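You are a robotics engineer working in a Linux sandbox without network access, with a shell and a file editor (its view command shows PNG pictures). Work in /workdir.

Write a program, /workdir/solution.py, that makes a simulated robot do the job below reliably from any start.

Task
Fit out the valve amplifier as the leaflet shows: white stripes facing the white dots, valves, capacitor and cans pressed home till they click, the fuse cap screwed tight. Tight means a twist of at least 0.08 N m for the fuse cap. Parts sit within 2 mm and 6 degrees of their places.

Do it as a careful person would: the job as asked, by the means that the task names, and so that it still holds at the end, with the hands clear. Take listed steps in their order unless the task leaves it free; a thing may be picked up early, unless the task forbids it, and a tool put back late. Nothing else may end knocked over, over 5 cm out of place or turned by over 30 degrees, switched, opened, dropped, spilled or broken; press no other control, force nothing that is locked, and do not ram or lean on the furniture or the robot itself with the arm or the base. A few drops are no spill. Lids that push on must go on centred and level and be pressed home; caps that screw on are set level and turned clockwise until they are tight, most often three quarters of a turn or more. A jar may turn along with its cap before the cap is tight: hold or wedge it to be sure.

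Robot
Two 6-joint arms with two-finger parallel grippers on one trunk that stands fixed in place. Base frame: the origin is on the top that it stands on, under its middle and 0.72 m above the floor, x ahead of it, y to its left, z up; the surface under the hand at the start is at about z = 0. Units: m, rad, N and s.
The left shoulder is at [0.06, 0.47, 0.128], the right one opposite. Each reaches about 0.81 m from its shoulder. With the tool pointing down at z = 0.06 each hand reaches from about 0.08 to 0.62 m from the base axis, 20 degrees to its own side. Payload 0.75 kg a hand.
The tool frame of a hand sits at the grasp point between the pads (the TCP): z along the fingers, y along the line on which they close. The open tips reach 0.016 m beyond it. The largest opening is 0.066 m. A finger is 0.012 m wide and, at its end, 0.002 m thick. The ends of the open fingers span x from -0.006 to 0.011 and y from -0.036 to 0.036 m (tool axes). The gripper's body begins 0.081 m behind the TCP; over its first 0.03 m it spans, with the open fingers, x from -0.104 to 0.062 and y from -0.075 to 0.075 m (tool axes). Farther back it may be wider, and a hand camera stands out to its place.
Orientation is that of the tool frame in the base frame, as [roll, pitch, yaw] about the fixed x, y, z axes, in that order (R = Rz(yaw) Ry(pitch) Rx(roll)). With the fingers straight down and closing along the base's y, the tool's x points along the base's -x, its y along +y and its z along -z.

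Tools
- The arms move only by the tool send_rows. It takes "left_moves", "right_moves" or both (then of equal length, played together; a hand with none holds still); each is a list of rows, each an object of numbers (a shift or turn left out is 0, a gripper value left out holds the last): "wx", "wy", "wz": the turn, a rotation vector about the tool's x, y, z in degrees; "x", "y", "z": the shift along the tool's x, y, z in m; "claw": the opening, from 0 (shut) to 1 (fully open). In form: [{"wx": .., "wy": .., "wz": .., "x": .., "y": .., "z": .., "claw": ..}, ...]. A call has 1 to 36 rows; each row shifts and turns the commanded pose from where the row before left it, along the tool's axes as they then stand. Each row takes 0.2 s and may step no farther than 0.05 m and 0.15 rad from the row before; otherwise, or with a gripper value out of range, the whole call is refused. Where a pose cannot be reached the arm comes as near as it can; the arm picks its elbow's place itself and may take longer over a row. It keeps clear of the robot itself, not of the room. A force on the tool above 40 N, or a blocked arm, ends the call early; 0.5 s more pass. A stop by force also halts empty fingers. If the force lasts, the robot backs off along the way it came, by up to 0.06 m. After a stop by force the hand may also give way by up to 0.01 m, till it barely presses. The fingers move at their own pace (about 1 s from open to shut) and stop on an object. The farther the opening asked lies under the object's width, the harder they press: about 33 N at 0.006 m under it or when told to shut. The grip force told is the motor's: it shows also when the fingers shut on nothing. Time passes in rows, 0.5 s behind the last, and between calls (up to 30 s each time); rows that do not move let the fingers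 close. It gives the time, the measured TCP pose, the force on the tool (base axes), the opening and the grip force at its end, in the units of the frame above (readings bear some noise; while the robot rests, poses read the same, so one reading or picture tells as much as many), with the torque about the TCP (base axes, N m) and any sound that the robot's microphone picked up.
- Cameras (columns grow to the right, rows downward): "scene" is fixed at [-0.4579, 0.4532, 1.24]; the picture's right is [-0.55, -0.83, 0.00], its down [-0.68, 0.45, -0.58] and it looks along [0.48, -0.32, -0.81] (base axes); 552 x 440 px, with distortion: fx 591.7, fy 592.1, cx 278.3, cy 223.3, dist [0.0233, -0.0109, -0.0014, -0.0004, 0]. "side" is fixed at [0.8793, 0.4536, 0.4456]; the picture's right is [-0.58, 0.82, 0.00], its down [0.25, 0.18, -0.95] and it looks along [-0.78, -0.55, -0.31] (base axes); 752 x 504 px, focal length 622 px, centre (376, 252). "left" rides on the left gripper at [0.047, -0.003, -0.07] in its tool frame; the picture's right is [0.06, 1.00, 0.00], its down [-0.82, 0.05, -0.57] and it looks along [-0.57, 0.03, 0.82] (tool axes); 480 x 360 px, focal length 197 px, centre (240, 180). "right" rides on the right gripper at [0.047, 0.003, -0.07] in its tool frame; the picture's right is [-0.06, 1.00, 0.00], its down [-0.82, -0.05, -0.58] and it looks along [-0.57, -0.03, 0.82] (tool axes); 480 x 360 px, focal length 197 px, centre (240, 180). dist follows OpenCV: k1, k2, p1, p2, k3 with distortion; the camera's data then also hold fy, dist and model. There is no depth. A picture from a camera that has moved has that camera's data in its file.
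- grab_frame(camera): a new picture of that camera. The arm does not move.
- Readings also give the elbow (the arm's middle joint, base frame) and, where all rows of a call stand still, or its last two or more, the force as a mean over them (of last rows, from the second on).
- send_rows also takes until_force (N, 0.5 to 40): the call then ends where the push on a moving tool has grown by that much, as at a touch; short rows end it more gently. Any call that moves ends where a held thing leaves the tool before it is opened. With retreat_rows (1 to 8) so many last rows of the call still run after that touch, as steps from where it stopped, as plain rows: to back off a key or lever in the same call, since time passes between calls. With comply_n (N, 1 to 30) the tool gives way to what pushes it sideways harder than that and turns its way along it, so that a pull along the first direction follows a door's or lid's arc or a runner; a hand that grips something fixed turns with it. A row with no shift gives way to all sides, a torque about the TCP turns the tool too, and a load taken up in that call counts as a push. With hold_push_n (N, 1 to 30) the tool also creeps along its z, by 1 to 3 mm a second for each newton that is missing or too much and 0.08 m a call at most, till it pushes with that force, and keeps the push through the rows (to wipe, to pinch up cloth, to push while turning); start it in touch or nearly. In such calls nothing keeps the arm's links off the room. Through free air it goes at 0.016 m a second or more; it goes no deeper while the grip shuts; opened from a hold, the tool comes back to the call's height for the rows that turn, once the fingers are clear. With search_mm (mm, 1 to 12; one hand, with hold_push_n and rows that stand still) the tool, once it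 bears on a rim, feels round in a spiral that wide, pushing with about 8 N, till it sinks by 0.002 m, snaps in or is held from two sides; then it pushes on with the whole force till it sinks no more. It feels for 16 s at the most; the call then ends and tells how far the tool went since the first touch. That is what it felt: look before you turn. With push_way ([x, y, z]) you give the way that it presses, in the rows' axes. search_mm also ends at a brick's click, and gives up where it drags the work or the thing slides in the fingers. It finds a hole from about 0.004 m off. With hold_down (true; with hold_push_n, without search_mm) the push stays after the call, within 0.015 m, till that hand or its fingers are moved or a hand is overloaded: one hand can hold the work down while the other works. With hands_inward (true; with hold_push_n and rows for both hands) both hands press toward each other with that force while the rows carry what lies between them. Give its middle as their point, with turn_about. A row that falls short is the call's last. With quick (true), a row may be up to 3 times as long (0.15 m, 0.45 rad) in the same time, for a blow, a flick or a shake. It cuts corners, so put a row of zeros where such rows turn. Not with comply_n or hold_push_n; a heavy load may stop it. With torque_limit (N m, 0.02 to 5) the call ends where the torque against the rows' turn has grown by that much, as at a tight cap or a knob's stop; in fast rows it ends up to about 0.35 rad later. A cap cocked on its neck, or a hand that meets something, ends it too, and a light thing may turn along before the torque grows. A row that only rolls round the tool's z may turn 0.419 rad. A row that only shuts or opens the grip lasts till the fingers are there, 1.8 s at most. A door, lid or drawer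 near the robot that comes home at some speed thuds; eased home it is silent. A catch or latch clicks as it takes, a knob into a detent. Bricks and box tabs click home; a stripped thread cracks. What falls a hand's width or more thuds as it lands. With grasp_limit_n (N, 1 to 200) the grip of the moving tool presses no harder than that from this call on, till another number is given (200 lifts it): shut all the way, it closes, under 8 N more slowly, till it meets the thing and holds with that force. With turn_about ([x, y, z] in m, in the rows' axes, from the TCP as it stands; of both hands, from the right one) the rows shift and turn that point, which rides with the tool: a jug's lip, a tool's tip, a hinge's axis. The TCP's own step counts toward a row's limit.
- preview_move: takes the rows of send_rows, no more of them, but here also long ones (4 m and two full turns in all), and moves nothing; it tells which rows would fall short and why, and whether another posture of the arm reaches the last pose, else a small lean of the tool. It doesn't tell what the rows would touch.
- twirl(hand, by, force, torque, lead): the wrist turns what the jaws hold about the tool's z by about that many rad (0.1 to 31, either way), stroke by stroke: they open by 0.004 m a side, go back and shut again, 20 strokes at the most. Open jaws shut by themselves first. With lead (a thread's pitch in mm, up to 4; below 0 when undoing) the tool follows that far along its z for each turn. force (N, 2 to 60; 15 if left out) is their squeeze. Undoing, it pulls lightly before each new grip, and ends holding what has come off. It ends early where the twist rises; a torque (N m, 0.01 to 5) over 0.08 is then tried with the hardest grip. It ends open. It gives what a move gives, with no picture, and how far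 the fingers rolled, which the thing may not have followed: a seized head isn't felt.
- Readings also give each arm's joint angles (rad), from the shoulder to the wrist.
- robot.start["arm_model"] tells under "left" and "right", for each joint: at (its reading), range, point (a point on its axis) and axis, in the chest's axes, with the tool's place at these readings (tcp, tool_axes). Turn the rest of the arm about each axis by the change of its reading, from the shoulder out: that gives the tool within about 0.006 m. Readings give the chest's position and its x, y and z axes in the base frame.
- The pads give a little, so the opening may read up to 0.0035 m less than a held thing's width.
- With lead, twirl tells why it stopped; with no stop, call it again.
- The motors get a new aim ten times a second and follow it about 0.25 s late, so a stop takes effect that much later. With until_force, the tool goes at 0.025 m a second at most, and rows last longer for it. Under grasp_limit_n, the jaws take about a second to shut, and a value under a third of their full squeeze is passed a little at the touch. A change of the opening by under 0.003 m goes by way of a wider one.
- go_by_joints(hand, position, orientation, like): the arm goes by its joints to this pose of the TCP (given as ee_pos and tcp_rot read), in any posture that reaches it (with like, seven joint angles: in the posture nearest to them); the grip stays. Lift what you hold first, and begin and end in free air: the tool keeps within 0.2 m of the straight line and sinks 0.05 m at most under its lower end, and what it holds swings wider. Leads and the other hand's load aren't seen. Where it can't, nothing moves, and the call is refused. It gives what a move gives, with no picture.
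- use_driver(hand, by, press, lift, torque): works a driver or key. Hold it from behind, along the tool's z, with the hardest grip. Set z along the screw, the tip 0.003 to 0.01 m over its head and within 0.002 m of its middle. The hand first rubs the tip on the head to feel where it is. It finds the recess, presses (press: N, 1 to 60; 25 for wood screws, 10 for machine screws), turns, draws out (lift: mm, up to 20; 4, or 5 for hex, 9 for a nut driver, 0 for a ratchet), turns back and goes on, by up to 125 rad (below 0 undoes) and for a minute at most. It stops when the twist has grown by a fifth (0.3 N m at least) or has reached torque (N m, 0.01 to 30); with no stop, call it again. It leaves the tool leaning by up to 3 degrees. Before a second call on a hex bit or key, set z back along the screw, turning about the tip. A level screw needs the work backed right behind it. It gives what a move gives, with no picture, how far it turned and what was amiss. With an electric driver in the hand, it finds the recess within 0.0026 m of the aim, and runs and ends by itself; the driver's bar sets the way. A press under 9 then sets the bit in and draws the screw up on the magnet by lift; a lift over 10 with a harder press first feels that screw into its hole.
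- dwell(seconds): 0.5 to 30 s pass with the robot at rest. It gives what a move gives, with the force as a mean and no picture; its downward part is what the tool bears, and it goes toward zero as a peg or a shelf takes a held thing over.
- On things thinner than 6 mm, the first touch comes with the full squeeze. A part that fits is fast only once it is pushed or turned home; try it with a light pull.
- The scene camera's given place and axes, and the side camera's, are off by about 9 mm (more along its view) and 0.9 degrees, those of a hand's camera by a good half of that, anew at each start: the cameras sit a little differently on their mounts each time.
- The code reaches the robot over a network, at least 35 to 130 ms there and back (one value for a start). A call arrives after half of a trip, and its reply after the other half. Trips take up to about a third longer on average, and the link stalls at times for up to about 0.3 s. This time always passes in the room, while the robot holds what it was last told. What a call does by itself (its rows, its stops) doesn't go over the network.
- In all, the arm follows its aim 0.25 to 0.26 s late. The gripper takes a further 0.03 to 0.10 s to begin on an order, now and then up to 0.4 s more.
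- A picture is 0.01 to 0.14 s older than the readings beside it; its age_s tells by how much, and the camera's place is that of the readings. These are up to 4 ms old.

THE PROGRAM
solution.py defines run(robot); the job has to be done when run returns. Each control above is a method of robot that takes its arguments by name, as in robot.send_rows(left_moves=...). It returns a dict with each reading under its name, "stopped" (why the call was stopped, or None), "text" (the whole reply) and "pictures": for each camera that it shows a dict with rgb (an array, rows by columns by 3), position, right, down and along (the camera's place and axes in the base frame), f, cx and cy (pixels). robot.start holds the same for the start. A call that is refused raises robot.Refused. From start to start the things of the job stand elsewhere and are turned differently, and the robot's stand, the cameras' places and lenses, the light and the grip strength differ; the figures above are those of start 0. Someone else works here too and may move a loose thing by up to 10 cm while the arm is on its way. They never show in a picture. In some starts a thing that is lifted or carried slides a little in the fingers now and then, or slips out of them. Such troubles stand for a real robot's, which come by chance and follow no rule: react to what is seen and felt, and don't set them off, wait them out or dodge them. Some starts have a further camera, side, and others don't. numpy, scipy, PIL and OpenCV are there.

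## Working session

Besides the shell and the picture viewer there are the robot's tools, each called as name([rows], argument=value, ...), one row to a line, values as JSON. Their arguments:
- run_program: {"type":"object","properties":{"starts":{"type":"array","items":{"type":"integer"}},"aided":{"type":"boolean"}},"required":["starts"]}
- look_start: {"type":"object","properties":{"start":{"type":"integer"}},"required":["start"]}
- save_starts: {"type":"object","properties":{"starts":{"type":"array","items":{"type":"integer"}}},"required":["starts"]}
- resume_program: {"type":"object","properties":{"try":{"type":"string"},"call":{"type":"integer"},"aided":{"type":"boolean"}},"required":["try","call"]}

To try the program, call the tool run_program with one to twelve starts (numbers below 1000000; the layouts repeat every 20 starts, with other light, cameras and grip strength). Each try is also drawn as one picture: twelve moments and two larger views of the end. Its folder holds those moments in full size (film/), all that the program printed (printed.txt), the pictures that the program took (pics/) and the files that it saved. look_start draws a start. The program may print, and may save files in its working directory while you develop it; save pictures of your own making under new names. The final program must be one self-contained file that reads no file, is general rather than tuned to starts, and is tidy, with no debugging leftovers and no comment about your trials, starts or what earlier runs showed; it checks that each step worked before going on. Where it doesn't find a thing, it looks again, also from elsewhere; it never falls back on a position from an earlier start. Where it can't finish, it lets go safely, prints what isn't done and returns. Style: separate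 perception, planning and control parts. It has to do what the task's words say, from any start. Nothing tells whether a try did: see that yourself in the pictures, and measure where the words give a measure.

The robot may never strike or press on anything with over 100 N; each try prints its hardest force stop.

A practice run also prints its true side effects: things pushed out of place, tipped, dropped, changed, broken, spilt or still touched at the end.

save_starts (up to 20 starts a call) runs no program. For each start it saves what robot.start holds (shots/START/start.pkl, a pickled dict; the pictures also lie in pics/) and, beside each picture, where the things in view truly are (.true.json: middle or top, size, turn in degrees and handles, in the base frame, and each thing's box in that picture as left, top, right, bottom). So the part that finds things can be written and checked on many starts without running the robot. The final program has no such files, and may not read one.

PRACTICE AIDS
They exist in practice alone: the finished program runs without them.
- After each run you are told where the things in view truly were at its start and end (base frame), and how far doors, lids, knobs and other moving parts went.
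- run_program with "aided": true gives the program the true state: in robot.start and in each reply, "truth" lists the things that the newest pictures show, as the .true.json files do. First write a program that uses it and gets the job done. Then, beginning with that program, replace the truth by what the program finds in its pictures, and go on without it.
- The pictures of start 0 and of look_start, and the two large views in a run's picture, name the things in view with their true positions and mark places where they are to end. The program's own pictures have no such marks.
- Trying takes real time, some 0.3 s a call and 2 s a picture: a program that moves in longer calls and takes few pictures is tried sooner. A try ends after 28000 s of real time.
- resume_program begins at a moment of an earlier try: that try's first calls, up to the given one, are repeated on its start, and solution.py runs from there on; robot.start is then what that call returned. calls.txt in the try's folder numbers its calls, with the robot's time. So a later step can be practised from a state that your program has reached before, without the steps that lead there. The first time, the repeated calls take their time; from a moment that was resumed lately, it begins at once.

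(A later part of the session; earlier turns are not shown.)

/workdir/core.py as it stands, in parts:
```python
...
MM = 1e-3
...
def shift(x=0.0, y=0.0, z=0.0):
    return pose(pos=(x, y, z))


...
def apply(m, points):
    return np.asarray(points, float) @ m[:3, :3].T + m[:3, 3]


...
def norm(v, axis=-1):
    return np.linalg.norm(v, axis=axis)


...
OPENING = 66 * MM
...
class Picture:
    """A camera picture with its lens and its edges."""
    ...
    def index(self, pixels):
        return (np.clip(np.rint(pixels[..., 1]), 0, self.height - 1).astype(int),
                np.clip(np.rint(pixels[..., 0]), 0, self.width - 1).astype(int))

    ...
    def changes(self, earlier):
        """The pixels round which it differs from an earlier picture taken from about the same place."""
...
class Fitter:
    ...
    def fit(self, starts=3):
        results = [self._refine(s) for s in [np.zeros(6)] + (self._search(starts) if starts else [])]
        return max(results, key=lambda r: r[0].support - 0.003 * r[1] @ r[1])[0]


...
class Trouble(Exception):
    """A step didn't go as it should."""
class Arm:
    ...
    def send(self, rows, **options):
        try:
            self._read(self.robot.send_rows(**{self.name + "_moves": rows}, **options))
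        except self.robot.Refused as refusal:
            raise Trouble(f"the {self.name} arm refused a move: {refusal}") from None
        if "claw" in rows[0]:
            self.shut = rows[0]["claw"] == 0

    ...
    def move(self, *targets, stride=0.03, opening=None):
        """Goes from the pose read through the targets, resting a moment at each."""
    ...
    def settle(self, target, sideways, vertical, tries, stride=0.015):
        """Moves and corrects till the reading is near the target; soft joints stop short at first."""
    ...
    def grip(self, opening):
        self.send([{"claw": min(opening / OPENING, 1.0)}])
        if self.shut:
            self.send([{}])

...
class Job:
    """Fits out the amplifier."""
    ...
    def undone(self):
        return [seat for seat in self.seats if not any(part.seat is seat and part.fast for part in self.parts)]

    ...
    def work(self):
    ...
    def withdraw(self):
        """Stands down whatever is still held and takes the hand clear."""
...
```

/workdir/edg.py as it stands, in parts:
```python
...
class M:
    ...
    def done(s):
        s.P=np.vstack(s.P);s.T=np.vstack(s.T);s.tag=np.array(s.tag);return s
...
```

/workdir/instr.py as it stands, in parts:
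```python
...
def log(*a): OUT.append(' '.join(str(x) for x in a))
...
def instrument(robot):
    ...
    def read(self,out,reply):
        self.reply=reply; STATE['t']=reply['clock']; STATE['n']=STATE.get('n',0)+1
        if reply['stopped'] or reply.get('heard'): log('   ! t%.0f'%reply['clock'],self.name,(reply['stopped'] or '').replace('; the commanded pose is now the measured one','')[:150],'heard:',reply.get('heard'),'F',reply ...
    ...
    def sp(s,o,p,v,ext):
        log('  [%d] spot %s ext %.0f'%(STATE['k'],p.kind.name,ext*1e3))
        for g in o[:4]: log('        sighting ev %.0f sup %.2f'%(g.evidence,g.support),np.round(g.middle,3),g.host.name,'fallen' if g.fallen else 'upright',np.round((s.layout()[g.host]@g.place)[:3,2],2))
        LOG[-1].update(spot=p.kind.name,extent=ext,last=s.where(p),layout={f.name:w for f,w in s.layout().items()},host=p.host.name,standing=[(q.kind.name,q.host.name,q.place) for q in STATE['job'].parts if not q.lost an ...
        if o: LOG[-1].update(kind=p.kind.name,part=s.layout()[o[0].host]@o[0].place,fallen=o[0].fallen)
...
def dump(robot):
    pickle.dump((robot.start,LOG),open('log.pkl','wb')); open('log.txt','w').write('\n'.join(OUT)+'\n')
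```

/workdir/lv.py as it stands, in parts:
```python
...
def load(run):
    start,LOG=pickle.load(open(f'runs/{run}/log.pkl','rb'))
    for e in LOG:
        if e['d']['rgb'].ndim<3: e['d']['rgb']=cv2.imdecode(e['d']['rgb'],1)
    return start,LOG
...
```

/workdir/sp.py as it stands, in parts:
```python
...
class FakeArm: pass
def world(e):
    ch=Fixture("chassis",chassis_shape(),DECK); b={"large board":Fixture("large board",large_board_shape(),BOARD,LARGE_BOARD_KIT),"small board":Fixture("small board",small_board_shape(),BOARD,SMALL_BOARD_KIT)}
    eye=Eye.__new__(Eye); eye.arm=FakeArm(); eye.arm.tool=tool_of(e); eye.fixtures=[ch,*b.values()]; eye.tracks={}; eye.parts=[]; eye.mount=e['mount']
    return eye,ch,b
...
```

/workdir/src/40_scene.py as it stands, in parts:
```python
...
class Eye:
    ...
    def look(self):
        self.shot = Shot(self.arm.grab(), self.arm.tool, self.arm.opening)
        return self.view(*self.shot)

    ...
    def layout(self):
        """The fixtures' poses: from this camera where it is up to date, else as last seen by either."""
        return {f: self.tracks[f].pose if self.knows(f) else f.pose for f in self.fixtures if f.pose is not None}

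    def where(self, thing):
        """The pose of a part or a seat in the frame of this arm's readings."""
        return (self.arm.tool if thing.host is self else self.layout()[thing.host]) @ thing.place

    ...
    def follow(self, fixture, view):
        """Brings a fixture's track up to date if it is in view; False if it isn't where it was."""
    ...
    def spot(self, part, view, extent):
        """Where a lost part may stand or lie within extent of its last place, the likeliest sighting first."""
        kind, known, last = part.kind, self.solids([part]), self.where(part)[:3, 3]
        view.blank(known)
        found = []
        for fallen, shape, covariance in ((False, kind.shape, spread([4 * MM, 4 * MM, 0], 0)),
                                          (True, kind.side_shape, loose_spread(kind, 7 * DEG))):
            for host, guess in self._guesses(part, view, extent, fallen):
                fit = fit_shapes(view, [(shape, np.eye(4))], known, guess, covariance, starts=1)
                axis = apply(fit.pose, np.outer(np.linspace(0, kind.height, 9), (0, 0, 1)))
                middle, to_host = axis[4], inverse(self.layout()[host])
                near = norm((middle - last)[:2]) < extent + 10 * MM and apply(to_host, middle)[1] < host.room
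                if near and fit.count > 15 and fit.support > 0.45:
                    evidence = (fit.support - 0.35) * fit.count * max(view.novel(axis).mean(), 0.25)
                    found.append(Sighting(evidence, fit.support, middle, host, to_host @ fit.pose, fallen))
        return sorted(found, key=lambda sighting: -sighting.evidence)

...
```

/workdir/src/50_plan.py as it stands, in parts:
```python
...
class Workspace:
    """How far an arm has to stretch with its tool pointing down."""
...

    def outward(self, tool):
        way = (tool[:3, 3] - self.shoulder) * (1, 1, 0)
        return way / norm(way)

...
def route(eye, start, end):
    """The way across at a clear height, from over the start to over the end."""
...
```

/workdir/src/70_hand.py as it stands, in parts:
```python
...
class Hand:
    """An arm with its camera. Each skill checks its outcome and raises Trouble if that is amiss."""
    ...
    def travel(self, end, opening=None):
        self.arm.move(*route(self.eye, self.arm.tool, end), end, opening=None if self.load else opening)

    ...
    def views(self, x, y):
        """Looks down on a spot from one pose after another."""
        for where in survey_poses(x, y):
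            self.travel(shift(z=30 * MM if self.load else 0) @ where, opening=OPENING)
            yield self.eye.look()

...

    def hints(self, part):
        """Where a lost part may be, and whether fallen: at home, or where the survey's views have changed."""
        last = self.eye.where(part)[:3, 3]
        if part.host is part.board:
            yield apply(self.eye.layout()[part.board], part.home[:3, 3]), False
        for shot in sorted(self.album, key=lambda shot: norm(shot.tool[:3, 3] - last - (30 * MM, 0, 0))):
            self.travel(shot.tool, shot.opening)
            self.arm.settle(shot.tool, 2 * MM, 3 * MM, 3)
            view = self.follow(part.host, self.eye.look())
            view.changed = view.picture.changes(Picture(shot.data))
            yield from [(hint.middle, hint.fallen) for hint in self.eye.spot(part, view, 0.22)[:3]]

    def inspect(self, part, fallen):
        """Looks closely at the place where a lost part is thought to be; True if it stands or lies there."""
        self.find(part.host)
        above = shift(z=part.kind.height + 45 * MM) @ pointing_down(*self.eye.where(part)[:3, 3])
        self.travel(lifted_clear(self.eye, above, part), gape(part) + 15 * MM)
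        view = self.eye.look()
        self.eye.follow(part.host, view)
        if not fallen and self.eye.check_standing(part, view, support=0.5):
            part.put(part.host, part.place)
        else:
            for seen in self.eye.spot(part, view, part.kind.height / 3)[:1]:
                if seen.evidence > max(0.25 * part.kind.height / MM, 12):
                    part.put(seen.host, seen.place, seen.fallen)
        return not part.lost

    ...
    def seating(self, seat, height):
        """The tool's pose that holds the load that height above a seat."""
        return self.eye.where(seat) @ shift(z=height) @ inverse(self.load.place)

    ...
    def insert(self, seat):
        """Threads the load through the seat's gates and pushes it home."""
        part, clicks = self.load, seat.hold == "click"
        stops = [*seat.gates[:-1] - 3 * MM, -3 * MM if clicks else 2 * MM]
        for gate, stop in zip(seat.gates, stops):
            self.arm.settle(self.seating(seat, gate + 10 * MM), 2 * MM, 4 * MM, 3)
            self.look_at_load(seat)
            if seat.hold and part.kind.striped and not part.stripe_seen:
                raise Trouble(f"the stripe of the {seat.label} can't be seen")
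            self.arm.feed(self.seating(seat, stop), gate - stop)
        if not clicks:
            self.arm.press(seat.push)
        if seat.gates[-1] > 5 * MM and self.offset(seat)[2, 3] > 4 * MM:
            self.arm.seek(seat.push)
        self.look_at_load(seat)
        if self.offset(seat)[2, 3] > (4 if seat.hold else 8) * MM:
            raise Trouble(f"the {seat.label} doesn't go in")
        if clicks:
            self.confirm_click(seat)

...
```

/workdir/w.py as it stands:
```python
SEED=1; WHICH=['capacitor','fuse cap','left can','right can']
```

```bash
cd /workdir && awk '/INJECT fuse cap/,/INJECT can/' runs/036_start11/log.txt | grep -v "step\|foot" | cut -c1-200 | head -70; echo; awk '/INJECT capacitor/,/INJECT fuse cap/' runs/036_start10/log.txt | cut -c1-160 | awk '/search/,0' | head -80
```

```text
INJECT fuse cap real [0.104 0.312 0.009]
== t151 left pick fuse cap
  [20] t155 large board 0.79/430 mm [ 0.9 -0.   0.2] deg [-0.4 -0.8  0.1]
      fuse cap stands 0.82/52 mm [0.1 0.2 0. ] deg [0. 0. 0.]
  [21] t160 large board 0.75/341 mm [-0.2  0.5  0.2] deg [-0.  -0.1 -0. ]
      fuse cap stands 0.77/52 mm [-0.   0.1  0. ] deg [ 0.  0. -0.]
        T fuse cap [0.196, 0.336, 0.07] yaw -94.0 tilt 0 (48 mm)
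      fuse cap held 0.92/32 mm [-0.1 -0.2  0.2] deg [ 0.2  0.2 -0. ]
== t168 left carry waiting
        T fuse cap [0.108, 0.305, 0.124] yaw -94.0 tilt 1 (108 mm)
  [23] t171 large board 0.76/260 mm [-3.6  0.4  0.3] deg [ 0.4  1.  -0.3]
      fuse cap held 0.96/32 mm [ 0.   0.2 -0.2] deg [ 0.2 -0.   0. ]
== t171 left insert waiting
        T fuse cap [0.102, 0.311, 0.026] yaw -105.0 tilt 1 (98 mm)
  [24] t176 large board 0.80/157 mm [-2.7  2.   0.2] deg [0.4 0.1 0.4]
      fuse cap held 0.88/32 mm [-0.1 -0.2  0.1] deg [-0.1  0.2 -0. ]
        T fuse cap [0.105, 0.311, 0.013] yaw -105.0 tilt 0 (13 mm)
  [25] t184 large board 0.80/145 mm [-0.5  1.1 -0.3] deg [0.1 0.  0.1]
      fuse cap held 0.87/32 mm [-0.1  0.1 -0. ] deg [ 0.1  0.2 -0. ]
== t184 left let_go fuse cap
== t192 left pick fuse cap
  [26] t195 large board 0.72/422 mm [ 6.7 -3.8  2.1] deg [-0.8 -1.1 -0.3]
      fuse cap stands 0.13/51 mm [ 1.8  0.3 -0. ] deg [-0.  0. -0.]
TROUBLE t195 the fuse cap isn't where it was
== t195 left recover None
== t199 left search fuse cap
  [27] t201 large board 0.80/386 mm [-0.  -0.2 -0.1] deg [-0.1  0.1  0.1]
      fuse cap stands 0.23/51 mm [-5.9 -1.1  0. ] deg [ 0. -0. -0.]
  [27] spot fuse cap ext 9
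  [28] t207 large board 0.78/539 mm [ 4.6 -1.1  1.4] deg [-0.3 -0.5 -0.6]
  [28] spot fuse cap ext 220
        sighting ev 17 sup 0.94 [0.105 0.311 0.015] large board upright [0. 0. 1.]
        sighting ev 7 sup 0.57 [0.105 0.308 0.015] large board fallen [0.82 0.57 0.02]
        sighting ev 7 sup 0.56 [0.103 0.312 0.014] large board fallen [-0.96  0.27 -0.03]
        sighting ev 5 sup 0.54 [0.106 0.311 0.014] large board fallen [-0.04 -1.   -0.08]
        T fuse cap [0.054, 0.313, 0.013] yaw -107.0 tilt 0 (51 mm)
  [29] t225 large board 0.80/389 mm [-8.2  2.1 -0.7] deg [0.9 1.4 0.6]
      fuse cap stands 0.13/51 mm [-0.6  0.2  0. ] deg [-0. -0.  0.]
  [29] spot fuse cap ext 9
  [30] t233 large board 0.77/546 mm [11.1 -4.8  3.3] deg [-0.9 -1.3 -0.7]
  [30] spot fuse cap ext 220
        sighting ev 1 sup 0.46 [0.104 0.504 0.015] large board upright [0. 0. 1.]
  [31] t250 large board 0.81/75 mm [ 6.9  5.2 10.9] deg [ 0.8 -1.8  0.5]
      fuse cap stands 0.41/52 mm [-2.8 13.7  7.9] deg [-0. -0.  0.]
  [31] spot fuse cap ext 9
        sighting ev 14 sup 0.61 [0.107 0.501 0.014] large board fallen [-0.99 -0.05 -0.16]
        sighting ev 11 sup 0.55 [0.087 0.496 0.015] large board fallen [0.84 0.54 0.05]
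        sighting ev 10 sup 0.59 [0.107 0.502 0.015] large board fallen [ 0.06 -1.   -0.02]
        sighting ev 9 sup 0.57 [0.106 0.502 0.015] large board fallen [-0.06  1.    0.01]
== t250 left gather fuse cap
  [32] t257 large board 0.94/105 mm [ 7.7  4.  11.2] deg [ 0.6 -1.8 -0. ]
      fuse cap stands 0.05/41 mm [0.1 0.4 1.5] deg [-0.2  0.1 -0. ]
   ! t259 left stopped in row 2 (left hand): the arm was blocked (arm near the robot's body) heard: None F [0.8, 1.0, -1.3] Tz -0.03 w 37.1 p [0.1095, 0.5006, 0.1333]
TROUBLE t259 stopped in row 2 (left hand): the arm was blocked (arm near the robot's body); the commanded pose is now the measured one
== t259 left recover None
== t262 left search fuse cap
  [33] t265 large board 0.80/404 mm [-9.2 -3.2 -6.2] deg [-0.4  2.2  0.7]
      fuse cap stands 0.20/52 mm [-7.2 -4.3 -0. ] deg [ 0. -0.  0.]
  [33] spot fuse cap ext 9
        sighting ev 9 sup 0.52 [0.204 0.352 0.022] large board fallen [-0.26  0.97  0.01]
  [34] t271 large board 0.73/381 mm [ 5.9 -0.6  2.5] deg [ 0.  -0.6 -0.5]
  [34] spot fuse cap ext 220
        sighting ev 4 sup 0.75 [0.082 0.521 0.015] large board fallen [-0.76 -0.65 -0.  ]
        sighting ev 4 sup 0.80 [0.088 0.514 0.015] large board fallen [-0.75 -0.67 -0.02]
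        sighting ev 4 sup 0.79 [0.089 0.514 0.015] large board fallen [0.75 0.66 0.02]
        sighting ev 2 sup 0.53 [0.095 0.526 0.015] large board fallen [0.77 0.63 0.03]
  [35] t288 large board 0.66/97 mm [8.8 8.5 8.6] deg [ 0.9 -1.5  0.1]
  [35] spot fuse cap ext 9
        sighting ev 17 sup 0.67 [0.103 0.516 0.016] large board fallen [ 0.08 -1.   -0.02]
        sighting ev 14 sup 0.62 [0.077 0.507 0.015] large board fallen [-0.74 -0.67 -0.08]

== t125 left search capacitor
  [17] t127 large board 0.68/392 mm [-0.1 -0.1  0. ] deg [-0.1  0.  -0. ]
      capacitor stands 0.09/137 mm [ 5.4  2.3 -0. ] deg [-0.  0.  0.]
  [17] spot capacitor ext 19
  [18] t134 large board 0.73/522 mm [-1.6 11.7 -0.8] deg [ 0.6  0.9 -0.7]
  [18] spot capacitor ext 220
        sighting ev 6 sup 0.58 [ 0.217 -0.008  0.074] chassis fallen [ 0.24  0.97 -0.08]
        sighting ev 3 sup 0.49 [0.217 0.021 0.077] chassis fallen [ 0.54 -0.82 -0.2 ]
        sighting ev 2 sup 0.49 [ 0.231 -0.013  0.074] chassis fallen [-0.27  0.96  0.02]
        sighting ev 2 sup 0.61 [0.335 0.261 0.038] large board upright [-0. -0.  1.]
  [19] t153 chassis 0.76/668 mm [-1.6 -8.5 -1.8] deg [-1.7 -0.5  0.6]
  [19] spot capacitor ext 19
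  [20] t158 chassis 0.76/557 mm [-0.5  2.5  0.4] deg [0.1 0.1 0.4]
  [20] spot capacitor ext 19
  [21] t164 chassis 0.77/729 mm [ 1.4 -2.5  0.2] deg [-0.2 -0.1 -0.4]
  [21] spot capacitor ext 19
  [22] t173 large board 0.72/494 mm [-3.9  8.6 -1.1] deg [ 1.5  0.8 -0. ]
  [22] spot capacitor ext 220
        sighting ev 11 sup 0.46 [0.284 0.231 0.025] large board fallen [ 0.1  -0.99 -0.11]
        sighting ev 1 sup 0.51 [0.242 0.049 0.072] chassis fallen [ 1.   -0.08  0.02]
  [23] t191 large board 0.63/372 mm [ 3.3 -7.4  0.5] deg [-0.  -0.9  0.6]
  [23] spot capacitor ext 19
        sighting ev 33 sup 0.59 [0.276 0.225 0.038] large board upright [0. 0. 1.]
== t191 left pick capacitor
  [24] t196 large board 0.61/441 mm [-1.  -0.4  0.3] deg [-0.1  0.1  0.1]
      capacitor stands 0.60/136 mm [ 0.2  0.1 -0. ] deg [-0. -0.  0.]
  [25] t200 large board 0.61/348 mm [-0.8  0.4 -0.2] deg [0.3 0.1 0.5]
      capacitor stands 0.70/133 mm [ 0.2  0.1 -0. ] deg [-0. -0.  0.]
        T output valve [0.267, 0.279, 0.056] yaw -85.0 tilt 0 (1 mm)
        T smoothing capacitor [0.282, 0.23, 0.088] yaw -106.0 tilt 0 (50 mm)
      capacitor held 0.75/95 mm [-0.3  0.5 -0.2] deg [-0.   0.3 -0. ]
      capacitor held 0.74/96 mm [-0.2  0.5  7.1] deg [-0.1  0.2 -0. ]
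== t210 left carry capacitor
        T smoothing capacitor [0.207, 0.005, 0.168] yaw -95.0 tilt 3 (250 mm)
  [27] t214 chassis 0.71/542 mm [-3.  -4.7 -1.1] deg [-0.7  0.4 -0.1]
      capacitor held 0.76/96 mm [ 0.1  0.1 -0.2] deg [-0.1 -0.1  0. ]
== t214 left insert capacitor
        T smoothing capacitor [0.201, 0.007, 0.111] yaw -95.0 tilt 1 (57 mm)
  [28] t218 chassis 0.64/403 mm [-1.5  0.9 -0.7] deg [-0.9  0.   0.6]
      capacitor held 0.74/95 mm [ 0.2 -0.3  0.2] deg [-0.2 -0.3  0. ]
      capacitor held 0.74/96 mm [ 0.3 -0.4  7.5] deg [-0.3 -0.4  0. ]
      foot >feed t218 mm [ 1.5 -1.1 26.1] deg [ 1.1 -0.5 -0.2]
         step [-0.3 -3.1 20.5] F [-2.6, 7.6, -1.9]
         step [-0.1 -1.  17.3] F [-2.3, 6.3, -1.0]
         step [ 3.2  0.1 12.4] F [2.0, -4.5, 1.2]
         step [0.5 0.2 9.5] F [2.6, -9.0, 2.6]
         step [0.4 0.4 8. ] F [1.1, -7.8, 4.5]
         step [0.3 0.1 6.2] F [0.2, -5.4, 0.1]
         step [0.3 0.1 6.2] F [1.8, -7.5, 4.3]
         step [0.3 0.1 5.9] F [-0.6, 0.9, 4.3]
         step [0.4 0.4 5.6] F [1.4, -2.4, 7.7]
         step [0.4 0.4 5.5] F [0.2, -0.5, 10.3]
         step [0.4 0.3 4.3] F [-2.5, 5.9, 10.4]
         step [0.5 0.3 3.9] F [0.2, -1.4, 15.0]
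      foot feed> t232 mm [0.5 0.3 3.9] deg [ 0.1 -0.3 -0. ]
        T smoothing capacitor [0.202, 0.008, 0.089] yaw -95.0 tilt 0 (22 mm)
  [29] t232 chassis 0.67/421 mm [0.1 0.7 0.1] deg [-0.1  0.   0.1]
      capacitor held 0.76/83 mm [ 0.5 -1.3  0.5] deg [-1.3 -0.5  0. ]
TROUBLE t232 the capacitor doesn't go in
== t232 left recover None
== t238 left carry capacitor
        T smoothing capacitor [0.206, 0.007, 0.135] yaw -95.0 tilt 2 (46 mm)
  [30] t239 chassis 0.66/413 mm [ 0.5 -1.6 -0.3] deg [-0.1  0.1 -0.5]
      capacitor held 0.70/95 mm [-0.1  2.  -0.8] deg [ 2.  -0.2 -0. ]
      capacitor held 0.70/95 mm [-0.1  1.8  6.4] deg [ 2.1 -0.1 -0. ]
== t239 left insert capacitor
        T smoothing capacitor [0.202, 0.009, 0.11] yaw -96.0 tilt 0 (25 mm)
  [31] t244 chassis 0.67/415 mm [-0.5  1.1  0.2] deg [0.  0.1 0.3]
      capacitor held 0.76/95 mm [-0.1  0.   0.1] deg [ 0.1  0.1 -0. ]
      foot >feed t244 mm [-0.6 -0.8 24.8] deg [ 0.2 -0.3 -0.5]
         step [-0.3  0.2 20.9] F [-3.3, 8.5, -1.8]
         step [ 0.7  1.  20.8] F [-1.1, 0.7, 1.3]
         step [ 1.6  2.8 19.8] F [0.4, -0.3, 2.1]
         step [ 1.2  0.5 16.2] F [0.0, 1.7, 0.3]
         step [-0.4 -0.5 11.7] F [0.7, -2.2, 1.7]
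         step [-0.  -0.1  9.3] F [1.1, -1.8, 2.9]
         step [0.1 0.  7.8] F [0.7, -2.8, 6.9]
         step [-0.2  0.1  4.9] F [1.4, -2.6, 10.2]
         step [-0.3  0.1  4.5] F [-0.4, -0.1, 9.1]
         step [-0.3  0.1  4.5] F [-0.3, 5.0, 11.2]
```

```bash
cd /workdir && python3 lv.py 036_start11 28 29 30 31 -c 2 -s 1.2; python3 - <<'E'
from lv import *
s,L=load('036_start11')
for k in range(27,32):
    e=L[k]; h=e['h']; print(k,h,e['tag'],e['r'][h+'_ee_pos'],e['r'][h+'_tcp_rot'],e['r'][h+'_joint angles'])
E
grep -n "" runs/036_start11/calls.txt | awk -F'[ :]' '1' | sed -n 1,3p; grep -n " 2[012][0-9]\.[0-9]" runs/036_start11/calls.txt | cut -c1-160 | head
```

```text
27 left search [0.199, 0.3353, 0.0873] [-3.141, 0.0, 3.135] [0.77, -0.436, 0.0, 2.485, 0.0, 1.093, 0.763]
28 left search [0.2777, 0.2836, 0.231] [3.131, -0.366, -3.136] [0.576, -0.047, 0.0, 1.662, 0.195, 1.84, 0.6]
29 left search [0.1089, 0.3101, 0.0754] [-3.136, -0.011, 3.14] [1.26, -0.518, 0.0, 2.585, 0.014, 1.073, 1.251]
30 left search [0.2919, 0.2659, 0.2299] [3.105, -0.36, -3.121] [0.607, 0.028, 0.0, 1.574, 0.187, 1.852, 0.644]
31 left search [0.1102, 0.5019, 0.1396] [-3.131, -0.016, 3.135] [-0.562, -1.079, 0.0, 2.594, 0.0, 1.646, -0.569]
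1:1 2.8 s send_rows
2:2 5.0 s send_rows
3:3 5.8 s send_rows
102:102 201.3 s send_rows
103:103 201.4 s grab_frame
104:104 205.8 s send_rows
105:105 206.8 s send_rows
106:106 206.9 s grab_frame
107:107 225.2 s send_rows
108:108 225.3 s grab_frame
```

View /workdir/v/a.png

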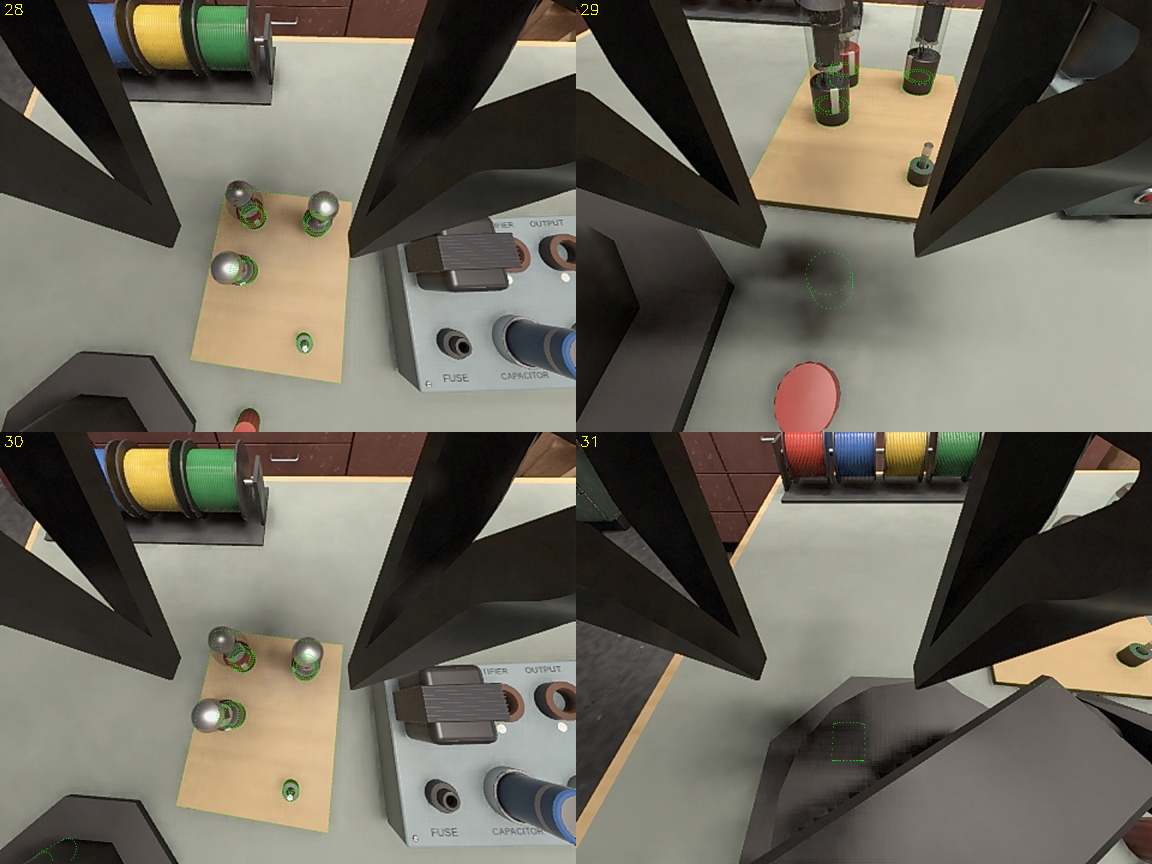

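```bash
cd /workdir && python3 - <<'E'
def sub(f,a,b):
    s=open(f).read(); assert s.count(a)==1,(f,a,s.count(a)); open(f,'w').write(s.replace(a,b))
s=open('src/70_hand.py').read()
a=s.index('    def hints(self, part):'); b=s.index('    def inspect(self, part, fallen):')
s=s[:a]+'''    def lookouts(self, spot):
        """Views of a spot: from over it, then as in the survey with what has changed since, then from around."""
        around = self.views(min(spot[0] + 0.03, 0.32), spot[1])
        yield next(around)
        for shot in sorted(self.album, key=lambda shot: norm(shot.tool[:3, 3] - spot - (30 * MM, 0, 0))):
            self.travel(shot.tool, shot.opening)
            self.arm.settle(shot.tool, 2 * MM, 3 * MM, 3)
            view = self.eye.look()
            view.changed = view.picture.changes(Picture(shot.data))
            yield view
        yield from around

    def hints(self, part):
        """Points at which a lost part may be, and whether fallen; first its place on its board."""
        last = self.eye.where(part)[:3, 3]
        if part.host is part.board:
            yield apply(self.eye.layout()[part.board], part.home[:3, 3]), False
        for view in self.lookouts(last):
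            for hint in self.eye.spot(part, self.follow(part.host, view), 0.22)[:3]:
                yield hint.middle, hint.fallen

'''+s[b:]
open('src/70_hand.py','w').write(s)
sub('src/40_scene.py','''                near = norm((middle - last)[:2]) < extent + 10 * MM and apply(to_host, middle)[1] < host.room
                if near and fit.count > 15 and fit.support > 0.45:
''','''                near = norm((middle - last)[:2]) < extent + 10 * MM
                reached = apply(to_host, middle)[1] < host.room and not self.arm.workspace.on_base(middle)
                if near and reached and fit.count > 15 and fit.support > 0.45:
''')
sub('src/50_plan.py','''    def outward(self, tool):
''','''    def on_base(self, point):
        return norm((point - self.shoulder)[:2]) < 0.12

    def outward(self, tool):
''')
sub('src/70_hand.py','''> (4 if seat.hold else 8) * MM:''','''> (5 if seat.hold else 8) * MM:''')
E
grep -n "class FakeArm" -A3 sp.py
python3 - <<'E'
s=open('/workdir/sp.py').read()
if 'on_base' not in s:
    s=s.replace("eye.arm=FakeArm();","eye.arm=FakeArm(); eye.arm.workspace=Workspace.__new__(Workspace); eye.arm.workspace.shoulder=np.array([0.06,0.47 if e['h']=='left' else -0.47,0.128]); 'on_base';")
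    open('/workdir/sp.py','w').write(s)
E
cat > inj6.py <<'E'
def run(robot):
    instrument(robot)
    try:
        job=Job(robot); rng=np.random.default_rng(int(abs(robot.start['left_ee_pos'][0])*1e4)+SEED)
        seats={s.label:s for s in job.seats}; done=set()
        ca=Hand.carry
        def carry(s,seat):
            if seat.kind.name not in done and seat.hold:
                done.add(seat.kind.name); p=s.load
                a,b=route(s.eye,s.arm.tool,s.seating(seat,0.04))[:2]
                u=rng.uniform(0.02,0.45); b=shift(*(b-a)[:3,3]*u)@a
                s.arm.move(a,b); log('INJECT',p.kind.name,np.round(s.eye.where(p)[:3,3],3))
                s.arm.send([{'claw':(p.kind.width+6*MM)/OPENING}]); s.arm.move(shift(z=0.03)@s.arm.tool); s.arm.grip(0)
                raise Trouble('slipped')
            return ca(s,seat)
        Hand.carry=carry
        for n in WHICH:
            job.seats=[seats[n]]; job.work(); print(n,'undone' if job.undone() else 'ok','t%.0f'%STATE['t'])
            if job.active.load: job.withdraw()
        job.withdraw()
    finally:
        robot.grab_frame(camera='scene'); dump(robot)
E
echo "SEED=2; WHICH=['rectifier','middle output valve']" > w.py; ./build.sh instr.py w.py inj6.py; python3 -c "import solution"
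```

```text
3:class FakeArm: pass
4-def world(e):
5-    ch=Fixture("chassis",chassis_shape(),DECK); b={"large board":Fixture("large board",large_board_shape(),BOARD,LARGE_BOARD_KIT),"small board":Fixture("small board",small_board_shape(),BOARD,SMALL_BOARD_KIT)}
6-    eye=Eye.__new__(Eye); eye.arm=FakeArm(); eye.arm.tool=tool_of(e); eye.fixtures=[ch,*b.values()]; eye.tracks={}; eye.parts=[]; eye.mount=e['mount']
```

run_program(starts=[14,18,5,0,8,13], aided=true)

```text
start 14: the program ran to its end; ended at 1152 s after 439 calls; force stops 5, the hardest at 50 N; side effects: none; picture: runs/037_start14/film.png
truly, at the start (base frame, m): amplifier chassis middle [0.234, -0.012, 0.058], turned -87.0 degrees; ceramic fuse middle [0.176, 0.25, 0.025], turned -97.0 degrees; rectifier valve middle [0.32, 0.313, 0.059], turned -57.0 degrees; output valve middle [0.311, 0.234, 0.056], turned -152.0 degrees; output valve middle [0.253, 0.321, 0.056], turned -72.0 degrees; smoothing capacitor middle [0.243, 0.242, 0.038], turned -97.0 degrees; fuse cap middle [0.185, 0.329, 0.022], turned -97.0 degrees; preamp valve middle [0.199, -0.237, 0.037], turned -90.0 degrees; preamp valve middle [0.265, -0.237, 0.037], turned -90.0 degrees; preamp valve middle [0.331, -0.237, 0.037], turned -90.0 degrees; screening can middle [0.199, -0.305, 0.041], turned -90.0 degrees; screening can middle [0.265, -0.305, 0.041], turned -90.0 degrees; screening can middle [0.331, -0.305, 0.041], turned -90.0 degrees; small valve board middle [0.265, -0.271, 0.009], turned -90.0 degrees; large valve board middle [0.248, 0.282, 0.012], turned -97.0 degrees; amplifier leaflet middle [0.501, -0.425, 0.133], turned -87.0 degrees
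truly, at the end (base frame, m): amplifier chassis middle [0.234, -0.012, 0.058], turned -87.0 degrees; ceramic fuse middle [0.175, 0.253, 0.025], turned -95.0 degrees; rectifier valve middle [0.403, 0.037, 0.018], turned 178.0 degrees; output valve middle [0.257, 0.166, 0.016], turned 95.0 degrees; output valve middle [0.457, 0.059, 0.016], turned 1.0 degrees; smoothing capacitor middle [0.244, 0.247, 0.038], turned -100.0 degrees; fuse cap middle [0.183, 0.333, 0.022], turned -96.0 degrees; preamp valve middle [0.199, -0.237, 0.037], turned -90.0 degrees; preamp valve middle [0.265, -0.237, 0.037], turned -90.0 degrees; preamp valve middle [0.331, -0.237, 0.037], turned -90.0 degrees; screening can middle [0.199, -0.305, 0.041], turned -90.0 degrees; screening can middle [0.265, -0.305, 0.041], turned -90.0 degrees; screening can middle [0.331, -0.305, 0.041], turned -90.0 degrees; large valve board middle [0.247, 0.286, 0.012], turned -96.0 degrees; small valve board middle [0.265, -0.271, 0.009], turned -90.0 degrees; amplifier leaflet middle [0.501, -0.425, 0.133], turned -87.0 degrees
Setback: slipped.
Setback: the rectifier doesn't sit in the fingers as it did.
Setback: the rectifier isn't in the fingers.
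Setback: the large board can't be found.
Setback: the rectifier isn't in the fingers.
Setback: the rectifier isn't in the fingers.
Setback: stopped in row 3 (left hand): the force on the tool passed its limit at 43 N (the readings are from after the stop); the commanded pose is now the measured one.
Setback: stopped in row 3 (left hand): the force on the tool passed its limit at 45 N (the readings are from after the stop); the commanded pose is now the measured one.
rectifier undone t558
Setback: stopped in row 3 (left hand): the force on the tool passed its limit at 50 N (the readings are from after the stop); the commanded pose is now the measured one.
Setback: stopped in row 3 (left hand): the force on the tool passed its limit at 41 N (the readings are from after the stop); the commanded pose is now the measured one.
Setback: stopped in row 3 (left hand): the force on the tool passed its limit at 40 N (the readings are from after the stop); the commanded pose is now the measured one.
Setback: slipped.
Setback: stopped in row 5 (left hand): the held thing left the tool; the commanded pose is now the measured one.
Setback: the hand has no room round the output valve.
Setback: the output valve isn't in the fingers.
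Setback: the large board can't be found.
Setback: the output valve isn't in the fingers.
Setback: the output valve isn't in the fingers.
Setback: the output valve isn't in the fingers.
middle output valve undone t1148

start 18: the program ran to its end; ended at 1422 s after 417 calls; force stops 1, the hardest at 40 N; side effects: none; picture: runs/037_start18/film.png
truly, at the start (base frame, m): amplifier chassis middle [0.242, 0.005, 0.058], turned -98.0 degrees; ceramic fuse middle [0.192, 0.24, 0.025], turned -90.0 degrees; rectifier valve middle [0.328, 0.32, 0.059], turned -50.0 degrees; output valve middle [0.328, 0.24, 0.056], turned -145.0 degrees; output valve middle [0.26, 0.32, 0.056], turned -65.0 degrees; smoothing capacitor middle [0.26, 0.24, 0.038], turned -90.0 degrees; fuse cap middle [0.192, 0.32, 0.022], turned -90.0 degrees; preamp valve middle [0.194, -0.236, 0.037], turned -90.0 degrees; preamp valve middle [0.26, -0.236, 0.037], turned -90.0 degrees; preamp valve middle [0.326, -0.236, 0.037], turned -90.0 degrees; screening can middle [0.194, -0.304, 0.041], turned -90.0 degrees; screening can middle [0.26, -0.304, 0.041], turned -90.0 degrees; screening can middle [0.326, -0.304, 0.041], turned -90.0 degrees; small valve board middle [0.26, -0.27, 0.009], turned -90.0 degrees; large valve board middle [0.26, 0.28, 0.012], turned -90.0 degrees; amplifier leaflet middle [0.509, -0.394, 0.133], turned -96.0 degrees
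truly, at the end (base frame, m): amplifier chassis middle [0.242, 0.015, 0.058], turned -95.0 degrees; ceramic fuse middle [0.191, 0.24, 0.025], turned -90.0 degrees; rectifier valve middle [0.404, 0.045, 0.018], turned -25.0 degrees; output valve middle [0.316, 0.185, 0.046], turned -149.0 degrees; output valve middle [0.26, 0.32, 0.056], turned -63.0 degrees; smoothing capacitor middle [0.259, 0.239, 0.038], turned -90.0 degrees; fuse cap middle [0.191, 0.32, 0.022], turned -90.0 degrees; preamp valve middle [0.194, -0.236, 0.037], turned -90.0 degrees; preamp valve middle [0.26, -0.236, 0.037], turned -90.0 degrees; preamp valve middle [0.326, -0.236, 0.037], turned -90.0 degrees; screening can middle [0.194, -0.304, 0.041], turned -90.0 degrees; screening can middle [0.26, -0.304, 0.041], turned -90.0 degrees; screening can middle [0.326, -0.304, 0.041], turned -90.0 degrees; small valve board middle [0.26, -0.27, 0.009], turned -90.0 degrees; amplifier leaflet middle [0.509, -0.394, 0.133], turned -96.0 degrees; large valve board middle [0.259, 0.28, 0.012], turned -90.0 degrees
Setback: slipped.
Setback: stopped in row 4 (left hand): the held thing left the tool; the commanded pose is now the measured one.
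Setback: the rectifier doesn't sit in the fingers as it did.
Setback: stopped in row 12 (left hand): the arm was blocked; the commanded pose is now the measured one.
Setback: the rectifier isn't in the fingers.
Setback: the rectifier isn't in the fingers.
Setback: the rectifier isn't in the fingers.
Setback: the rectifier isn't in the fingers.
rectifier undone t500
Setback: the output valve isn't where it was.
Setback: the output valve isn't in the fingers.
Setback: the large board can't be found.
Setback: slipped.
Setback: stopped in row 8 (left hand): the force on the tool passed its limit at 40 N (the readings are from after the stop); the commanded pose is now the measured one.
Setback: the output valve isn't in the fingers.
Setback: the output valve isn't in the fingers.
Setback: the output valve isn't in the fingers.
middle output valve undone t1417

start 5: the program ran to its end; ended at 865 s after 410 calls; force stops 0; side effects: none; picture: runs/037_start5/film.png
truly, at the start (base frame, m): amplifier chassis middle [0.238, -0.092, 0.058], turned -92.0 degrees; ceramic fuse middle [0.192, 0.14, 0.025], turned -90.0 degrees; rectifier valve middle [0.328, 0.22, 0.059], turned -50.0 degrees; output valve middle [0.328, 0.14, 0.056], turned -145.0 degrees; output valve middle [0.26, 0.22, 0.056], turned -65.0 degrees; smoothing capacitor middle [0.26, 0.14, 0.038], turned -90.0 degrees; fuse cap middle [0.192, 0.22, 0.022], turned -90.0 degrees; preamp valve middle [0.21, -0.343, 0.037], turned -100.0 degrees; preamp valve middle [0.275, -0.354, 0.037], turned -100.0 degrees; preamp valve middle [0.34, -0.365, 0.037], turned -100.0 degrees; screening can middle [0.199, -0.41, 0.041], turned -100.0 degrees; screening can middle [0.264, -0.421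, 0.041], turned -100.0 degrees; screening can middle [0.329, -0.432, 0.041], turned -100.0 degrees; large valve board middle [0.26, 0.18, 0.012], turned -90.0 degrees; amplifier leaflet middle [0.519, -0.45, 0.133], turned -87.0 degrees; small valve board middle [0.27, -0.387, 0.009], turned -100.0 degrees
truly, at the end (base frame, m): amplifier chassis middle [0.238, -0.092, 0.058], turned -92.0 degrees; ceramic fuse middle [0.192, 0.14, 0.025], turned -90.0 degrees; rectifier valve middle [0.279, -0.037, 0.106], turned -92.0 degrees; output valve middle [0.426, -0.047, 0.016], turned 174.0 degrees; output valve middle [0.26, 0.22, 0.056], turned -65.0 degrees; smoothing capacitor middle [0.26, 0.14, 0.038], turned -90.0 degrees; fuse cap middle [0.192, 0.22, 0.022], turned -90.0 degrees; preamp valve middle [0.21, -0.343, 0.037], turned -100.0 degrees; preamp valve middle [0.275, -0.354, 0.037], turned -100.0 degrees; preamp valve middle [0.34, -0.365, 0.037], turned -100.0 degrees; screening can middle [0.199, -0.41, 0.041], turned -100.0 degrees; screening can middle [0.264, -0.421, 0.041], turned -100.0 degrees; screening can middle [0.329, -0.432, 0.041], turned -100.0 degrees; small valve board middle [0.27, -0.387, 0.009], turned -100.0 degrees; large valve board middle [0.26, 0.18, 0.012], turned -90.0 degrees; amplifier leaflet middle [0.519, -0.45, 0.133], turned -87.0 degrees
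Setback: slipped.
rectifier ok t371
Setback: slipped.
Setback: the output valve doesn't sit in the fingers as it did.
Setback: the output valve doesn't sit in the fingers as it did.
Setback: the output valve isn't in the fingers.
Setback: the output valve isn't in the fingers.
Setback: the output valve isn't in the fingers.
Setback: the output valve isn't in the fingers.
Setback: the output valve isn't in the fingers.
middle output valve undone t863

start 0: the program ran to its end; ended at 657 s after 302 calls; force stops 2, the hardest at 132 N; side effects: none; picture: runs/037_start0/film.png
truly, at the start (base frame, m): amplifier chassis middle [0.189, -0.002, 0.058], turned -98.0 degrees; ceramic fuse middle [0.142, 0.24, 0.025], turned -90.0 degrees; rectifier valve middle [0.278, 0.32, 0.059], turned -50.0 degrees; output valve middle [0.278, 0.24, 0.056], turned -145.0 degrees; output valve middle [0.21, 0.32, 0.056], turned -65.0 degrees; smoothing capacitor middle [0.21, 0.24, 0.038], turned -90.0 degrees; fuse cap middle [0.142, 0.32, 0.022], turned -90.0 degrees; preamp valve middle [0.147, -0.245, 0.037], turned -87.0 degrees; preamp valve middle [0.212, -0.241, 0.037], turned -87.0 degrees; preamp valve middle [0.278, -0.238, 0.037], turned -87.0 degrees; screening can middle [0.15, -0.313, 0.041], turned -87.0 degrees; screening can middle [0.216, -0.309, 0.041], turned -87.0 degrees; screening can middle [0.282, -0.306, 0.041], turned -87.0 degrees; large valve board middle [0.21, 0.28, 0.012], turned -90.0 degrees; small valve board middle [0.214, -0.275, 0.009], turned -87.0 degrees; amplifier leaflet middle [0.453, -0.352, 0.133], turned -86.0 degrees
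truly, at the end (base frame, m): amplifier chassis middle [0.189, -0.002, 0.058], turned -98.0 degrees; ceramic fuse middle [0.142, 0.24, 0.025], turned -89.0 degrees; rectifier valve middle [0.236, 0.048, 0.106], turned -99.0 degrees; output valve middle [0.355, -0.07, 0.016], turned -9.0 degrees; output valve middle [0.209, 0.321, 0.056], turned -65.0 degrees; smoothing capacitor middle [0.21, 0.241, 0.038], turned -89.0 degrees; fuse cap middle [0.14, 0.32, 0.022], turned -89.0 degrees; preamp valve middle [0.147, -0.245, 0.037], turned -87.0 degrees; preamp valve middle [0.212, -0.241, 0.037], turned -87.0 degrees; preamp valve middle [0.278, -0.238, 0.037], turned -87.0 degrees; screening can middle [0.15, -0.313, 0.041], turned -87.0 degrees; screening can middle [0.216, -0.309, 0.041], turned -87.0 degrees; screening can middle [0.282, -0.306, 0.041], turned -87.0 degrees; small valve board middle [0.214, -0.275, 0.009], turned -87.0 degrees; amplifier leaflet middle [0.453, -0.352, 0.133], turned -86.0 degrees; large valve board middle [0.209, 0.282, 0.012], turned -89.0 degrees
Setback: slipped.
Setback: the rectifier doesn't sit in the fingers as it did.
rectifier ok t268
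Setback: the output valve isn't where it was.
Setback: the output valve doesn't sit in the fingers as it did.
Setback: the output valve doesn't sit in the fingers as it did.
Setback: the output valve isn't in the fingers.
Setback: the output valve isn't in the fingers.
Setback: the output valve isn't in the fingers.
Setback: stopped in row 2 (left hand): the force on the tool passed its limit at 132 N (the readings are from after the stop) (hand on the other arm); the commanded pose is now the measured one.
Setback: stopped in row 4 (left hand): the force on the tool passed its limit at 56 N (the readings are from after the stop) (hand on the other arm); the commanded pose is now the measured one.
middle output valve undone t651

start 8: the program ran to its end; ended at 1071 s after 468 calls; force stops 0; side effects: none; picture: runs/037_start8/film.png
truly, at the start (base frame, m): amplifier chassis middle [0.193, 0.007, 0.058], turned -100.0 degrees; ceramic fuse middle [0.188, 0.256, 0.025], turned -95.0 degrees; rectifier valve middle [0.33, 0.325, 0.059], turned -55.0 degrees; output valve middle [0.323, 0.245, 0.056], turned -150.0 degrees; output valve middle [0.262, 0.33, 0.056], turned -70.0 degrees; smoothing capacitor middle [0.256, 0.251, 0.038], turned -95.0 degrees; fuse cap middle [0.194, 0.336, 0.022], turned -95.0 degrees; preamp valve middle [0.194, -0.236, 0.037], turned -90.0 degrees; preamp valve middle [0.26, -0.236, 0.037], turned -90.0 degrees; preamp valve middle [0.326, -0.236, 0.037], turned -90.0 degrees; screening can middle [0.194, -0.304, 0.041], turned -90.0 degrees; screening can middle [0.26, -0.304, 0.041], turned -90.0 degrees; screening can middle [0.326, -0.304, 0.041], turned -90.0 degrees; small valve board middle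 [0.26, -0.27, 0.009], turned -90.0 degrees; large valve board middle [0.259, 0.29, 0.012], turned -95.0 degrees; amplifier leaflet middle [0.483, -0.453, 0.133], turned -89.0 degrees
truly, at the end (base frame, m): amplifier chassis middle [0.193, 0.007, 0.058], turned -100.0 degrees; ceramic fuse middle [0.187, 0.257, 0.025], turned -94.0 degrees; rectifier valve middle [0.242, 0.056, 0.106], turned -100.0 degrees; output valve middle [0.282, 0.28, 0.027], turned 47.0 degrees; output valve middle [0.261, 0.333, 0.056], turned -69.0 degrees; smoothing capacitor middle [0.255, 0.252, 0.038], turned -94.0 degrees; fuse cap middle [0.192, 0.337, 0.022], turned -94.0 degrees; preamp valve middle [0.194, -0.236, 0.037], turned -90.0 degrees; preamp valve middle [0.26, -0.236, 0.037], turned -90.0 degrees; preamp valve middle [0.326, -0.236, 0.037], turned -90.0 degrees; screening can middle [0.194, -0.304, 0.041], turned -90.0 degrees; screening can middle [0.26, -0.304, 0.041], turned -90.0 degrees; screening can middle [0.326, -0.304, 0.041], turned -90.0 degrees; large valve board middle [0.258, 0.292, 0.012], turned -94.0 degrees; small valve board middle [0.26, -0.27, 0.009], turned -90.0 degrees; amplifier leaflet middle [0.483, -0.453, 0.133], turned -89.0 degrees
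Setback: slipped.
rectifier ok t442
Setback: the output valve isn't where it was.
Setback: the output valve doesn't sit in the fingers as it did.
Setback: the output valve doesn't sit in the fingers as it did.
Setback: the output valve isn't in the fingers.
Setback: the output valve isn't in the fingers.
Setback: the output valve isn't in the fingers.
Setback: the output valve isn't in the fingers.
Setback: slipped.
middle output valve undone t1060

start 13: the program ran to its end; ended at 984 s after 387 calls; force stops 0; side effects: none; picture: runs/037_start13/film.png
truly, at the start (base frame, m): amplifier chassis middle [0.19, 0.007, 0.058], turned -84.0 degrees; ceramic fuse middle [0.175, 0.25, 0.025], turned -90.0 degrees; rectifier valve middle [0.311, 0.33, 0.059], turned -50.0 degrees; output valve middle [0.311, 0.25, 0.056], turned -145.0 degrees; output valve middle [0.243, 0.33, 0.056], turned -65.0 degrees; smoothing capacitor middle [0.243, 0.25, 0.038], turned -90.0 degrees; fuse cap middle [0.175, 0.331, 0.022], turned -90.0 degrees; preamp valve middle [0.196, -0.239, 0.037], turned -96.0 degrees; preamp valve middle [0.261, -0.245, 0.037], turned -96.0 degrees; preamp valve middle [0.327, -0.252, 0.037], turned -96.0 degrees; screening can middle [0.189, -0.307, 0.041], turned -96.0 degrees; screening can middle [0.255, -0.313, 0.041], turned -96.0 degrees; screening can middle [0.32, -0.32, 0.041], turned -96.0 degrees; small valve board middle [0.258, -0.279, 0.009], turned -96.0 degrees; large valve board middle [0.243, 0.29, 0.012], turned -90.0 degrees; amplifier leaflet middle [0.501, -0.46, 0.133], turned -86.0 degrees
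truly, at the end (base frame, m): amplifier chassis middle [0.19, 0.007, 0.058], turned -84.0 degrees; ceramic fuse middle [0.175, 0.251, 0.025], turned -90.0 degrees; rectifier valve middle [0.36, 0.054, 0.018], turned 14.0 degrees; output valve middle [0.319, 0.11, 0.016], turned -9.0 degrees; output valve middle [0.243, 0.331, 0.056], turned -65.0 degrees; smoothing capacitor middle [0.243, 0.251, 0.038], turned -90.0 degrees; fuse cap middle [0.175, 0.331, 0.022], turned -90.0 degrees; preamp valve middle [0.196, -0.239, 0.037], turned -96.0 degrees; preamp valve middle [0.261, -0.245, 0.037], turned -96.0 degrees; preamp valve middle [0.327, -0.252, 0.037], turned -96.0 degrees; screening can middle [0.189, -0.307, 0.041], turned -96.0 degrees; screening can middle [0.255, -0.313, 0.041], turned -96.0 degrees; screening can middle [0.32, -0.32, 0.041], turned -96.0 degrees; large valve board middle [0.243, 0.291, 0.012], turned -90.0 degrees; small valve board middle [0.258, -0.279, 0.009], turned -96.0 degrees
Setback: slipped.
Setback: the rectifier doesn't sit in the fingers as it did.
Setback: the rectifier isn't in the fingers.
Setback: the rectifier isn't in the fingers.
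Setback: the rectifier isn't in the fingers.
Setback: the rectifier isn't in the fingers.
Setback: the rectifier isn't in the fingers.
Setback: the rectifier isn't in the fingers.
rectifier undone t559
Setback: slipped.
Setback: the output valve isn't in the fingers.
Setback: the output valve isn't in the fingers.
Setback: the output valve isn't in the fingers.
Setback: the output valve isn't in the fingers.
Setback: the output valve isn't in the fingers.
Setback: the output valve isn't in the fingers.
Setback: the output valve isn't in the fingers.
middle output valve undone t981
```

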